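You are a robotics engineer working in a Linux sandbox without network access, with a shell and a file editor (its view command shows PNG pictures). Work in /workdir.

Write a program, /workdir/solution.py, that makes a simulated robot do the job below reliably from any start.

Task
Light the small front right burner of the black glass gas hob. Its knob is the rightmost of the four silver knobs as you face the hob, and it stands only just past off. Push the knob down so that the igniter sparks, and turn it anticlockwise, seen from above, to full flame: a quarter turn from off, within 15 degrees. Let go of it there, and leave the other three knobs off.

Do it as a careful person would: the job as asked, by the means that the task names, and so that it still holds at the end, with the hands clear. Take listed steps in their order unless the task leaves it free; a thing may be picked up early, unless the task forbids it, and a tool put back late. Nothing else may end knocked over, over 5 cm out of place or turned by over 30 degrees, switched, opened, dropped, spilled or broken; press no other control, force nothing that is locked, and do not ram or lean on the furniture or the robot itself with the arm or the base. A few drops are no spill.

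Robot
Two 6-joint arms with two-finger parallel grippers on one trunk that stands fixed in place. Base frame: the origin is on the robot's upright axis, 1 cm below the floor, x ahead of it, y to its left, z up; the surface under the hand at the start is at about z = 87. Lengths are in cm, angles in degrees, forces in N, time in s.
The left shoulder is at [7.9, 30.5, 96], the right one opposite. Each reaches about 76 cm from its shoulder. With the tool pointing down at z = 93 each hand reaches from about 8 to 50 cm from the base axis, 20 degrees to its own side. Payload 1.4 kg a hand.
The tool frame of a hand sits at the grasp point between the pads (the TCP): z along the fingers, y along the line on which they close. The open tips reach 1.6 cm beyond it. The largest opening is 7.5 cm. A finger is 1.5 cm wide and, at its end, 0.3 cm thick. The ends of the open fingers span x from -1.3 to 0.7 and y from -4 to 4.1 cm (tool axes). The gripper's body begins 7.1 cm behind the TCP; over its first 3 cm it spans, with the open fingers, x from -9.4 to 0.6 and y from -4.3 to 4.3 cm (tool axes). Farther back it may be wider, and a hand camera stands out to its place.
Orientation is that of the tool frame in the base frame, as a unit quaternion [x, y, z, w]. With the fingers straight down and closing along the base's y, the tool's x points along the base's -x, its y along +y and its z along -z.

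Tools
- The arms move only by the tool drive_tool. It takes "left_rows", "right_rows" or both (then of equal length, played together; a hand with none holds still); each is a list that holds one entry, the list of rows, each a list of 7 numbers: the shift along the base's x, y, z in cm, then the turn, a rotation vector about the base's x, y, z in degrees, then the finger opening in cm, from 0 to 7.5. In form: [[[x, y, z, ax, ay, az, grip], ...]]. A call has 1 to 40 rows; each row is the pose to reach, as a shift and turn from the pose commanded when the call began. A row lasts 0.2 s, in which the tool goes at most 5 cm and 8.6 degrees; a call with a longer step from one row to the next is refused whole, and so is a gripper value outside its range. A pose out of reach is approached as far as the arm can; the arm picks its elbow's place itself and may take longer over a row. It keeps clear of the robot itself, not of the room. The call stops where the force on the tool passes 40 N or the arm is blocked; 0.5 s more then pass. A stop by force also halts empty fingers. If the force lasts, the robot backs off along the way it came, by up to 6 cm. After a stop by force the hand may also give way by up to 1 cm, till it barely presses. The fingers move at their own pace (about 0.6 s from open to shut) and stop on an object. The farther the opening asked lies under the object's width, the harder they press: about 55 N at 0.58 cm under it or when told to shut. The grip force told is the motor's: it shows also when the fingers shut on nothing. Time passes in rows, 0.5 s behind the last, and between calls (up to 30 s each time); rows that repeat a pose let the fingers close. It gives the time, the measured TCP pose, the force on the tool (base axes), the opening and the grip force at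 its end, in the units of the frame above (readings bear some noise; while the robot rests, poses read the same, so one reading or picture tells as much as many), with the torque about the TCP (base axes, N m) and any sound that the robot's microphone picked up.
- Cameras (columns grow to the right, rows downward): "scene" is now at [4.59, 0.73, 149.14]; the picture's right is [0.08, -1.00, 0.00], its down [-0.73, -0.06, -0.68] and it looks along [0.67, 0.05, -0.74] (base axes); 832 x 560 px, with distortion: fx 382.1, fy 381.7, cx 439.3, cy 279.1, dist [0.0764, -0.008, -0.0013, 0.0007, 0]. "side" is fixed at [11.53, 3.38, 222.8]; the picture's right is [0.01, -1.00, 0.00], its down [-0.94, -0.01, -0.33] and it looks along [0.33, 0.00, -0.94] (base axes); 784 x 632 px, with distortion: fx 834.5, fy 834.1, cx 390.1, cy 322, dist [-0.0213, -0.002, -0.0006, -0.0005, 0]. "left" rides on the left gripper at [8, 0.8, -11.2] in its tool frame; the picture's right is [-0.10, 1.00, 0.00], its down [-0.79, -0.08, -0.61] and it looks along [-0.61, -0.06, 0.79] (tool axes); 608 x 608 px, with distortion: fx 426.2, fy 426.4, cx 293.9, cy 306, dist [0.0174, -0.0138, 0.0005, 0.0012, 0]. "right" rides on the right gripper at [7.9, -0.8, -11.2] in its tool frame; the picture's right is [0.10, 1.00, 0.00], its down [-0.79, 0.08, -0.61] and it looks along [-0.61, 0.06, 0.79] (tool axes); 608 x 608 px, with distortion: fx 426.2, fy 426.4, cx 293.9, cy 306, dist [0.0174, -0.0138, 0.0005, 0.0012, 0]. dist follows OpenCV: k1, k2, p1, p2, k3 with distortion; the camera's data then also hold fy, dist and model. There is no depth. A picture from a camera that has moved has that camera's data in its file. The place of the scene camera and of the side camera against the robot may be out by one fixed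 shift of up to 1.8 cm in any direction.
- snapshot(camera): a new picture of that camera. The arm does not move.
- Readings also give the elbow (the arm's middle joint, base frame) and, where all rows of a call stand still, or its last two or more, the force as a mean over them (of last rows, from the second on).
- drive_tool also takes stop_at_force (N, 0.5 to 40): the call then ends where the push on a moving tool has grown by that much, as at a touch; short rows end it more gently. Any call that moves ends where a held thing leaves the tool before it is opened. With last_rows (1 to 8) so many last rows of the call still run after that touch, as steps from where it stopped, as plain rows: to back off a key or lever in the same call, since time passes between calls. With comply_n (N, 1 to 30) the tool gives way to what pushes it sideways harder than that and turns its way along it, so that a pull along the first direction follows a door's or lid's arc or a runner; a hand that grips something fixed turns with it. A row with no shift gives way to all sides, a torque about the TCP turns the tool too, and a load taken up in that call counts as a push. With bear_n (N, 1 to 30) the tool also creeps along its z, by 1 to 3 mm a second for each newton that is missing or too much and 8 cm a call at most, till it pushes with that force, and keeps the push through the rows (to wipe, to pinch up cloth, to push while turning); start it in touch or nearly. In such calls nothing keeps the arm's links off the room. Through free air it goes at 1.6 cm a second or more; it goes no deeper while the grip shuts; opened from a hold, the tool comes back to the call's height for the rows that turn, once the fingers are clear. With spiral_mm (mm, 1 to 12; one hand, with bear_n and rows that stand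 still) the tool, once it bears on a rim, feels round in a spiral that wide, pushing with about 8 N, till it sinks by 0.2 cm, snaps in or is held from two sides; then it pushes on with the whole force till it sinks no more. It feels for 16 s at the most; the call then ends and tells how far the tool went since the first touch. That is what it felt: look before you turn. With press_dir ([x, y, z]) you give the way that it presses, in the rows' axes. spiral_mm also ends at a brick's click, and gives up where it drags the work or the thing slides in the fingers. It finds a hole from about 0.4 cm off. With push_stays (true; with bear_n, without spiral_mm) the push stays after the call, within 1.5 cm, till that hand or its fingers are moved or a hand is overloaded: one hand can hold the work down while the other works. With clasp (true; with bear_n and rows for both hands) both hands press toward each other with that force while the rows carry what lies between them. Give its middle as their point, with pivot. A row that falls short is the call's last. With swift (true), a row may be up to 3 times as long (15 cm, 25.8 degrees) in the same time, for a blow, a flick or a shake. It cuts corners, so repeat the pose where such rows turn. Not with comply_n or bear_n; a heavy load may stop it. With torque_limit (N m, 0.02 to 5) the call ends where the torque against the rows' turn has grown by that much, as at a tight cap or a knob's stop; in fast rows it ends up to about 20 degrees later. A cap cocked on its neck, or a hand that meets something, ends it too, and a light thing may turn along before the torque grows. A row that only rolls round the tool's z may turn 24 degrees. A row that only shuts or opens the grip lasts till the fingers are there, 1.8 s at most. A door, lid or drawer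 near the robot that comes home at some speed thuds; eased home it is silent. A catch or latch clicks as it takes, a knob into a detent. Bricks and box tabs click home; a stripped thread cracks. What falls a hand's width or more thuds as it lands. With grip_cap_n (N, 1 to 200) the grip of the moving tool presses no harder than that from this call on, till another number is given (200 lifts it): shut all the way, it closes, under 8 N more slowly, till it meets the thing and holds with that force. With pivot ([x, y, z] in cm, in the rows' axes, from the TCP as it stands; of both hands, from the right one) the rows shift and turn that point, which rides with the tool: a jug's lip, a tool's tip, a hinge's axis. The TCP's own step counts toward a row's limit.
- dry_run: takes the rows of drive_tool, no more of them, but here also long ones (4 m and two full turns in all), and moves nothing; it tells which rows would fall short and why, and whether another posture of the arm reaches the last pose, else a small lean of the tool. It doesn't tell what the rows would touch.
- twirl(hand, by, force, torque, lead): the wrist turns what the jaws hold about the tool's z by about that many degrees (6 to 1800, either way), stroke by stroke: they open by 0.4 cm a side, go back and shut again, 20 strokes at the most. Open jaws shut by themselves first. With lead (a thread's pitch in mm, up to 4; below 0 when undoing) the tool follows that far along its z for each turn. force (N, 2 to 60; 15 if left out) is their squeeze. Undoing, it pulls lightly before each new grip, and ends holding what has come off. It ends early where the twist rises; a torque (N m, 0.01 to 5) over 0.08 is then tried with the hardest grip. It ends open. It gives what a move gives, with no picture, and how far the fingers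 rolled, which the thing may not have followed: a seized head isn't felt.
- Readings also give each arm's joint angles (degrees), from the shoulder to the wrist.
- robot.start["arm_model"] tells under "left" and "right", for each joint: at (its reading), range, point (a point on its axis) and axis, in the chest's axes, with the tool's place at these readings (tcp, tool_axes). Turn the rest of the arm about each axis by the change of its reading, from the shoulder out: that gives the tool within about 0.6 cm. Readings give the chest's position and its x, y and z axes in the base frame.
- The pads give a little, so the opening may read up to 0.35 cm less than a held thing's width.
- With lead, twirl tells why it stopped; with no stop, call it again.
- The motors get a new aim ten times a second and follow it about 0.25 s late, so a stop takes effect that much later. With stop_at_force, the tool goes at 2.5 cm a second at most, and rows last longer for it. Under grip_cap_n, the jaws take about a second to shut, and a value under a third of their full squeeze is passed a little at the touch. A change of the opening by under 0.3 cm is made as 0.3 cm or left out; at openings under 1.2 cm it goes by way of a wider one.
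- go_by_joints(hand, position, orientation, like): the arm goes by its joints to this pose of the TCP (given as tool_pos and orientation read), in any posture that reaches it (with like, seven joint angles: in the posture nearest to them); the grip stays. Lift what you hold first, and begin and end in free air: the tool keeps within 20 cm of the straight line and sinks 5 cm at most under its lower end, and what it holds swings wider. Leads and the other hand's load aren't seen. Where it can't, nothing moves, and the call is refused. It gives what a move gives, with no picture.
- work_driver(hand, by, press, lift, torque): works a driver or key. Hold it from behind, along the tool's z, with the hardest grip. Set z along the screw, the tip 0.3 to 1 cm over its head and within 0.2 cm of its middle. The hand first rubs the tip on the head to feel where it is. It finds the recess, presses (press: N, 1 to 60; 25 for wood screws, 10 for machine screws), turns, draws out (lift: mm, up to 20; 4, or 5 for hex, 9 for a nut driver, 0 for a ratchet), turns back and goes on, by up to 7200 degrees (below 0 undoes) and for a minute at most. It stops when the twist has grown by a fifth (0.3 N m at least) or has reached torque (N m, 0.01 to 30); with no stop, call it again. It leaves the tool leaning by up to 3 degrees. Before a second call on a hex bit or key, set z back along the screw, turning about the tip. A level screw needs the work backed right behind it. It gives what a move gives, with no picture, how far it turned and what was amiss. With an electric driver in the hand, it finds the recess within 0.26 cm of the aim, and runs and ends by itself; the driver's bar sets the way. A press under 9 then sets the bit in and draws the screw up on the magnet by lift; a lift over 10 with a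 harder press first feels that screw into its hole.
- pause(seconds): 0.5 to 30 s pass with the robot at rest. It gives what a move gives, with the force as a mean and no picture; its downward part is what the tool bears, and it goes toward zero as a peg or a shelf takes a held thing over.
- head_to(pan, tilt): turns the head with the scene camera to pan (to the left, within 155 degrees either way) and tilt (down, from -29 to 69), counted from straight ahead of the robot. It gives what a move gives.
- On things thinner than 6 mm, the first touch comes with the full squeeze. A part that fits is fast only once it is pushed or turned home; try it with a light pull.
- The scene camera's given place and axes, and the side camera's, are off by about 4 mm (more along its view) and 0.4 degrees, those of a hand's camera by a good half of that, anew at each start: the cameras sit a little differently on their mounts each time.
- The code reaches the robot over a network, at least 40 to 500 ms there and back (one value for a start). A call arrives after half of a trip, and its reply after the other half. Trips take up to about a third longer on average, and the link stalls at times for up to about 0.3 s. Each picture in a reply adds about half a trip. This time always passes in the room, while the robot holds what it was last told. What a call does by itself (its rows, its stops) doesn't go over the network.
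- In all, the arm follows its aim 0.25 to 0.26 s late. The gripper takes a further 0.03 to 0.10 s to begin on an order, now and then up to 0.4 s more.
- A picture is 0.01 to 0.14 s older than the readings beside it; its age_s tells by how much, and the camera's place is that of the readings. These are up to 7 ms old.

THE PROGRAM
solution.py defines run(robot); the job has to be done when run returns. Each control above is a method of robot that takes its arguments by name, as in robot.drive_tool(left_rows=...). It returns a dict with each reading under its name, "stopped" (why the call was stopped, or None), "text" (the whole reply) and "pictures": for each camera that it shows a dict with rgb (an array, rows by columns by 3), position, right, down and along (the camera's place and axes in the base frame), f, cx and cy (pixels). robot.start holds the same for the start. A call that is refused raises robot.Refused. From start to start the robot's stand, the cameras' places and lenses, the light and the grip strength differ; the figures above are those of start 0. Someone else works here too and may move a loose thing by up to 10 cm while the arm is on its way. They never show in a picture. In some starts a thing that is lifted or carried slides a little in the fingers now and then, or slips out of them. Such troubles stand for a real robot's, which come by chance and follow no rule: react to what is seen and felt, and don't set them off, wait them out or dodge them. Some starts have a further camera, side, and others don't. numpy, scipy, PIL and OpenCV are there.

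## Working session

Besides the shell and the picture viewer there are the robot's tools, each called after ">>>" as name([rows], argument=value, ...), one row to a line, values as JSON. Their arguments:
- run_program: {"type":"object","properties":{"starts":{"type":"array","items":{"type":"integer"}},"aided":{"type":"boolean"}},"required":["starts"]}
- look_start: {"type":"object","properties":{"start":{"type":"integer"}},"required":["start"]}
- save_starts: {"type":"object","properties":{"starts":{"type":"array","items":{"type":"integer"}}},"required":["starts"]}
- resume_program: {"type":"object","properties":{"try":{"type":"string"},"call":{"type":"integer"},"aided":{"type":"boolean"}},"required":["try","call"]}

Start 0 reads:
clock: 0.0
left_tool_pos: [29.24, 37.78, 88.47]
left_orientation: [0.0, 1.0, 0.004, 0.002]
left_ft_force: [-0.2, 0.0, 0.5]
left_torque: [0.02, -0.01, 0.0]
left_grip_width: 7.52
left_grasp_force: 0.1
left_joint angles: [-15.5, 7.2, 0.0, 119.1, 53.4, 90.4, -15.5]
left_elbow: [11.08, 31.4, 122.21]
right_tool_pos: [30.55, -30.24, 88.45]
right_orientation: [0.0, 1.0, -0.003, 0.0]
right_ft_force: [-0.1, -0.7, -0.4]
right_torque: [0.04, 0.04, -0.01]
right_grip_width: 7.52
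right_grasp_force: 0.2
right_joint angles: [-0.3, 8.0, 0.0, 118.4, 53.7, 90.3, -0.3]
right_elbow: [11.71, -29.99, 122.09]
chest position: [0.02, 0.02, 96.0]
chest axes: [[1.0, 0.0, 0.0], [0.0, 1.0, 0.0], [0.0, 0.0, 1.0]]
head pan, tilt: [4.5, 47.5]
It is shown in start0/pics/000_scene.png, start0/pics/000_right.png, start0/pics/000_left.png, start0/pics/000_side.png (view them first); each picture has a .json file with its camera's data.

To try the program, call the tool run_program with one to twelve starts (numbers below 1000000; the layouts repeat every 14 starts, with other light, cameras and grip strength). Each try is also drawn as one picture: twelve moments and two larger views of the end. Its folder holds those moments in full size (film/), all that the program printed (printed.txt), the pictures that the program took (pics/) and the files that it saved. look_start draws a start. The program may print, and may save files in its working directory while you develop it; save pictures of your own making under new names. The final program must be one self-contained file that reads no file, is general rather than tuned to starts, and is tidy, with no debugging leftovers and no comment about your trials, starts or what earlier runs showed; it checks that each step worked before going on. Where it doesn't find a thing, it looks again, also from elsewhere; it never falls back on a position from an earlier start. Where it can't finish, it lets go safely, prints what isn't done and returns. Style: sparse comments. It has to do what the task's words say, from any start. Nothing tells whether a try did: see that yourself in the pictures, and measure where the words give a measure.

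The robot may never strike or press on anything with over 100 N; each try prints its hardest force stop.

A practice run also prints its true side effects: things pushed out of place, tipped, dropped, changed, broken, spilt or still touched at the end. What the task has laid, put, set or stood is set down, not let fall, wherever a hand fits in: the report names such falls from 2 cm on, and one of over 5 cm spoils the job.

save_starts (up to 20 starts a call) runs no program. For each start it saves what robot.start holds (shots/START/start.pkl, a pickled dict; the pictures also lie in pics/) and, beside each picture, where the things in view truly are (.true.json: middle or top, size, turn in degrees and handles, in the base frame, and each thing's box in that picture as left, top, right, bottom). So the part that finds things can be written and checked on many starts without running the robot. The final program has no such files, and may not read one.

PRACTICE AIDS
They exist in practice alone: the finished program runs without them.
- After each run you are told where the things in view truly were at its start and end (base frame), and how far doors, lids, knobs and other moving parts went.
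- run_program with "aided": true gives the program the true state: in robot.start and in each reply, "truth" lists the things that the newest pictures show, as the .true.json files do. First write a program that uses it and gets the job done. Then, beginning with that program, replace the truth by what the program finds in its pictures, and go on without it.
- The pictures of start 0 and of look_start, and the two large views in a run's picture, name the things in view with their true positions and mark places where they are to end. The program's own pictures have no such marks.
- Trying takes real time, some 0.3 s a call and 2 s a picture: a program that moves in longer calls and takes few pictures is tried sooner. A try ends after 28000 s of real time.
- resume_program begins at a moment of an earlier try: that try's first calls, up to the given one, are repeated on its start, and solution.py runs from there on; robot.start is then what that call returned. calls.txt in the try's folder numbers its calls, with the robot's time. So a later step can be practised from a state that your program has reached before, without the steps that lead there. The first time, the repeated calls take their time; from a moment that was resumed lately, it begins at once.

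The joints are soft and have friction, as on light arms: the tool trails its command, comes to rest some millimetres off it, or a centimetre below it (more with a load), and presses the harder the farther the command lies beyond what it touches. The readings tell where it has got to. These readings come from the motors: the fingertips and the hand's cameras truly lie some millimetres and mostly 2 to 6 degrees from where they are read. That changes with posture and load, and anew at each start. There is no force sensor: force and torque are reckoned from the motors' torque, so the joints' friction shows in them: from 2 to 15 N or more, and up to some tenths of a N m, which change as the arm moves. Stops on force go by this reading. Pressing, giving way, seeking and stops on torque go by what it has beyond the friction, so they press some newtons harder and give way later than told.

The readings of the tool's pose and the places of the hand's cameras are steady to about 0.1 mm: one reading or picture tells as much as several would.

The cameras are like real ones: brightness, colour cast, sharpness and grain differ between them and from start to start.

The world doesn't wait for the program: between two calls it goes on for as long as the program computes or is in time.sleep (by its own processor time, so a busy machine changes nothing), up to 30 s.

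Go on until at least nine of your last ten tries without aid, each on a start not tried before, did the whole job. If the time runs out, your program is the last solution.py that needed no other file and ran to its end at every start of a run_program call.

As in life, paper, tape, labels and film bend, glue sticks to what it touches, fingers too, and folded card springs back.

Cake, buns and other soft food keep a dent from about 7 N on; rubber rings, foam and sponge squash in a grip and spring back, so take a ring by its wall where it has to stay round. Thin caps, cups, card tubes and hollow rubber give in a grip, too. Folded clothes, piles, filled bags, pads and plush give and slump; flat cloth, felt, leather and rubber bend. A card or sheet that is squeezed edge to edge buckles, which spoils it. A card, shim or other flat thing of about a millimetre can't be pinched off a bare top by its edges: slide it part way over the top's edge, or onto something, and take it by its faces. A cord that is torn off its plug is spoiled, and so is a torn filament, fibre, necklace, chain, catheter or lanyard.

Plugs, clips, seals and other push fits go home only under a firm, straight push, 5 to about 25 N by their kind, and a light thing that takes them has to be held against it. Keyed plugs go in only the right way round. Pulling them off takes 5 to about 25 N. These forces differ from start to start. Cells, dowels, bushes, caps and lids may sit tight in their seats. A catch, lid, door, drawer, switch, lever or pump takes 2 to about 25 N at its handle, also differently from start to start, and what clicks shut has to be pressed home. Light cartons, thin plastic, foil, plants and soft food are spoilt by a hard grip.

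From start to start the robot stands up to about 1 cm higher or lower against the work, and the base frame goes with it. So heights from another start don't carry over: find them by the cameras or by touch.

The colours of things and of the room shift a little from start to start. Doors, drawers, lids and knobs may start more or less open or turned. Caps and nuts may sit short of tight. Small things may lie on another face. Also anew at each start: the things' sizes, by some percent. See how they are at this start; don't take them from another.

```bash
cd /workdir; ls -laR . | head -50; for f in start0/pics/*.json; do echo $f; cat $f; echo; done; nproc; python3 -c "import cv2, scipy, numpy; print(cv2.__version__, scipy.__version__, numpy.__version__)"
```

```text
.:
total 16
drwxr-xr-x  4 agent agent 4096 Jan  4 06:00 .
drwxr-xr-x 22 root  root  4096 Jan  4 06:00 ..
drwxr-xr-x  2 agent agent 4096 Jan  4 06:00 pics
drwxr-xr-x  3 agent agent 4096 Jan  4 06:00 start0

./pics:
total 8
drwxr-xr-x 2 agent agent 4096 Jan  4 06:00 .
drwxr-xr-x 4 agent agent 4096 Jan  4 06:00 ..

./start0:
total 12
drwxr-xr-x 3 agent agent 4096 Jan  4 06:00 .
drwxr-xr-x 4 agent agent 4096 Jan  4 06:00 ..
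drwxr-xr-x 2 agent agent 4096 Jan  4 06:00 pics

./start0/pics:
total 2120
drwxr-xr-x 2 agent agent   4096 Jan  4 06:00 .
drwxr-xr-x 3 agent agent   4096 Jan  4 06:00 ..
-rw-r--r-- 1 agent agent    274 Jan  1  1970 000_left.json
-rw-r--r-- 1 agent agent 388624 Jan  1  1970 000_left.png
-rw-r--r-- 1 agent agent    274 Jan  1  1970 000_right.json
-rw-r--r-- 1 agent agent 340161 Jan  1  1970 000_right.png
-rw-r--r-- 1 agent agent    272 Jan  1  1970 000_scene.json
-rw-r--r-- 1 agent agent 717520 Jan  1  1970 000_scene.png
-rw-r--r-- 1 agent agent    274 Jan  1  1970 000_side.json
-rw-r--r-- 1 agent agent 692076 Jan  1  1970 000_side.png
start0/pics/000_left.json
{"position": [21.09, 38.54, 99.68], "right": [0.0976, 0.9952, 0.0089], "down": [0.7845, -0.0824, 0.6146], "along": [0.6124, -0.0529, -0.7888], "f": 426.2, "cx": 293.9, "cy": 306.0, "fy": 426.4, "dist": [0.0174, -0.0138, 0.0005, 0.0012, 0], "model": "radial", "age_s": 0.037}
start0/pics/000_right.json
{"position": [22.59, -31.06, 99.68], "right": [-0.0976, 0.9953, -0.0044], "down": [0.7872, 0.0799, 0.6116], "along": [0.6089, 0.0562, -0.7912], "f": 426.2, "cx": 293.9, "cy": 306.0, "fy": 426.4, "dist": [0.0174, -0.0138, 0.0005, 0.0012, 0], "model": "radial", "age_s": 0.03}
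start0/pics/000_scene.json
{"position": [4.59, 0.73, 149.14], "right": [0.0793, -0.9969, 0.0], "down": [-0.7349, -0.0585, -0.6756], "along": [0.6735, 0.0536, -0.7372], "f": 382.1, "cx": 439.3, "cy": 279.1, "fy": 381.7, "dist": [0.0764, -0.008, -0.0013, 0.0007, 0], "model": "radial", "age_s": 0.049}
start0/pics/000_side.json
{"position": [11.53, 3.38, 222.8], "right": [0.0145, -0.9999, 0.0], "down": [-0.9433, -0.0137, -0.3318], "along": [0.3318, 0.0048, -0.9434], "f": 834.5, "cx": 390.1, "cy": 322.0, "fy": 834.1, "dist": [-0.0213, -0.002, -0.0006, -0.0005, 0], "model": "radial", "age_s": 0.052}
2
4.12.0 1.16.1 2.3.5
```

View /workdir/start0/pics/000_scene.png

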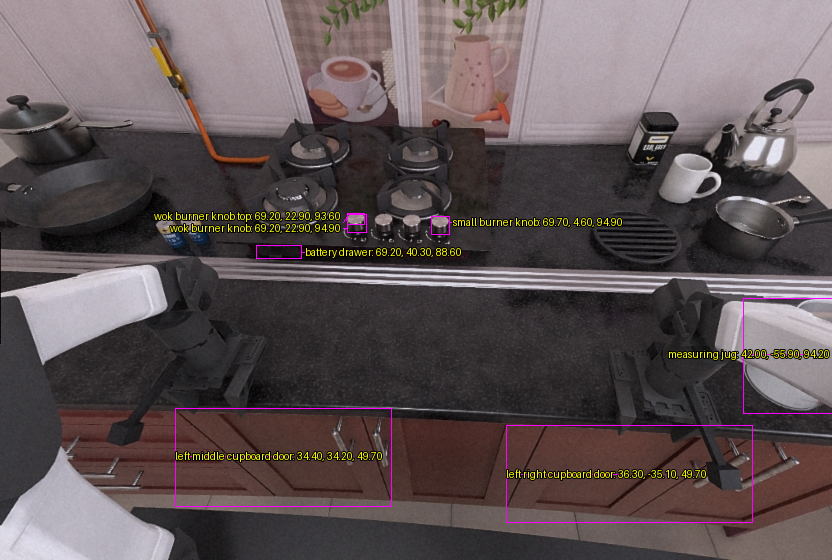

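View /workdir/start0/pics/000_right.png

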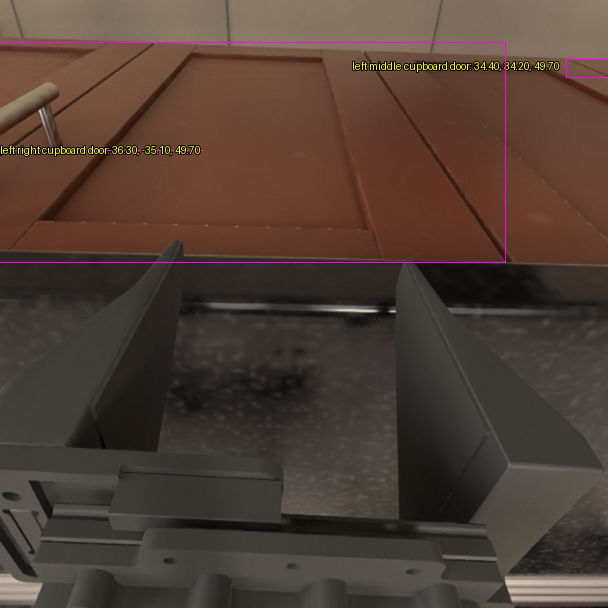

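View /workdir/start0/pics/000_left.png

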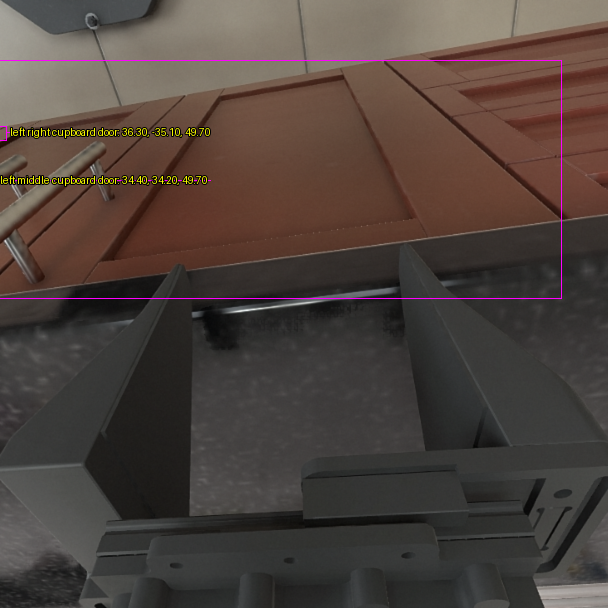

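View /workdir/start0/pics/000_side.png

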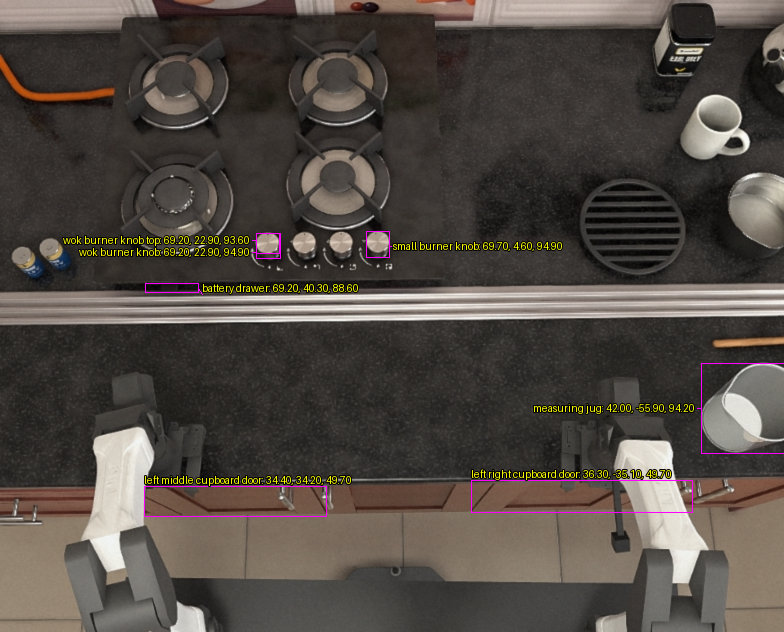

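>>> save_starts(starts=[0,1,2,3,4,5,6,7,8,9,10,11,12,13])

```text
shots/0: start.pkl, pics/000_scene.true.json, pics/000_right.true.json, pics/000_left.true.json, pics/000_side.true.json
shots/1: start.pkl, pics/000_scene.true.json, pics/000_right.true.json, pics/000_left.true.json, pics/000_side.true.json
shots/2: start.pkl, pics/000_scene.true.json, pics/000_right.true.json, pics/000_left.true.json, pics/000_side.true.json
shots/3: start.pkl, pics/000_scene.true.json, pics/000_right.true.json, pics/000_left.true.json, pics/000_side.true.json
shots/4: start.pkl, pics/000_scene.true.json, pics/000_right.true.json, pics/000_left.true.json, pics/000_side.true.json
shots/5: start.pkl, pics/000_scene.true.json, pics/000_right.true.json, pics/000_left.true.json, pics/000_side.true.json
shots/6: start.pkl, pics/000_scene.true.json, pics/000_right.true.json, pics/000_left.true.json, pics/000_side.true.json
shots/7: start.pkl, pics/000_scene.true.json, pics/000_right.true.json, pics/000_left.true.json, pics/000_side.true.json
shots/8: start.pkl, pics/000_scene.true.json, pics/000_right.true.json, pics/000_left.true.json, pics/000_side.true.json
shots/9: start.pkl, pics/000_scene.true.json, pics/000_right.true.json, pics/000_left.true.json, pics/000_side.true.json
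shots/10: start.pkl, pics/000_scene.true.json, pics/000_right.true.json, pics/000_left.true.json, pics/000_side.true.json
shots/11: start.pkl, pics/000_scene.true.json, pics/000_right.true.json, pics/000_left.true.json, pics/000_side.true.json
shots/12: start.pkl, pics/000_scene.true.json, pics/000_right.true.json, pics/000_left.true.json, pics/000_side.true.json
shots/13: start.pkl, pics/000_scene.true.json, pics/000_right.true.json, pics/000_left.true.json, pics/000_side.true.json
```

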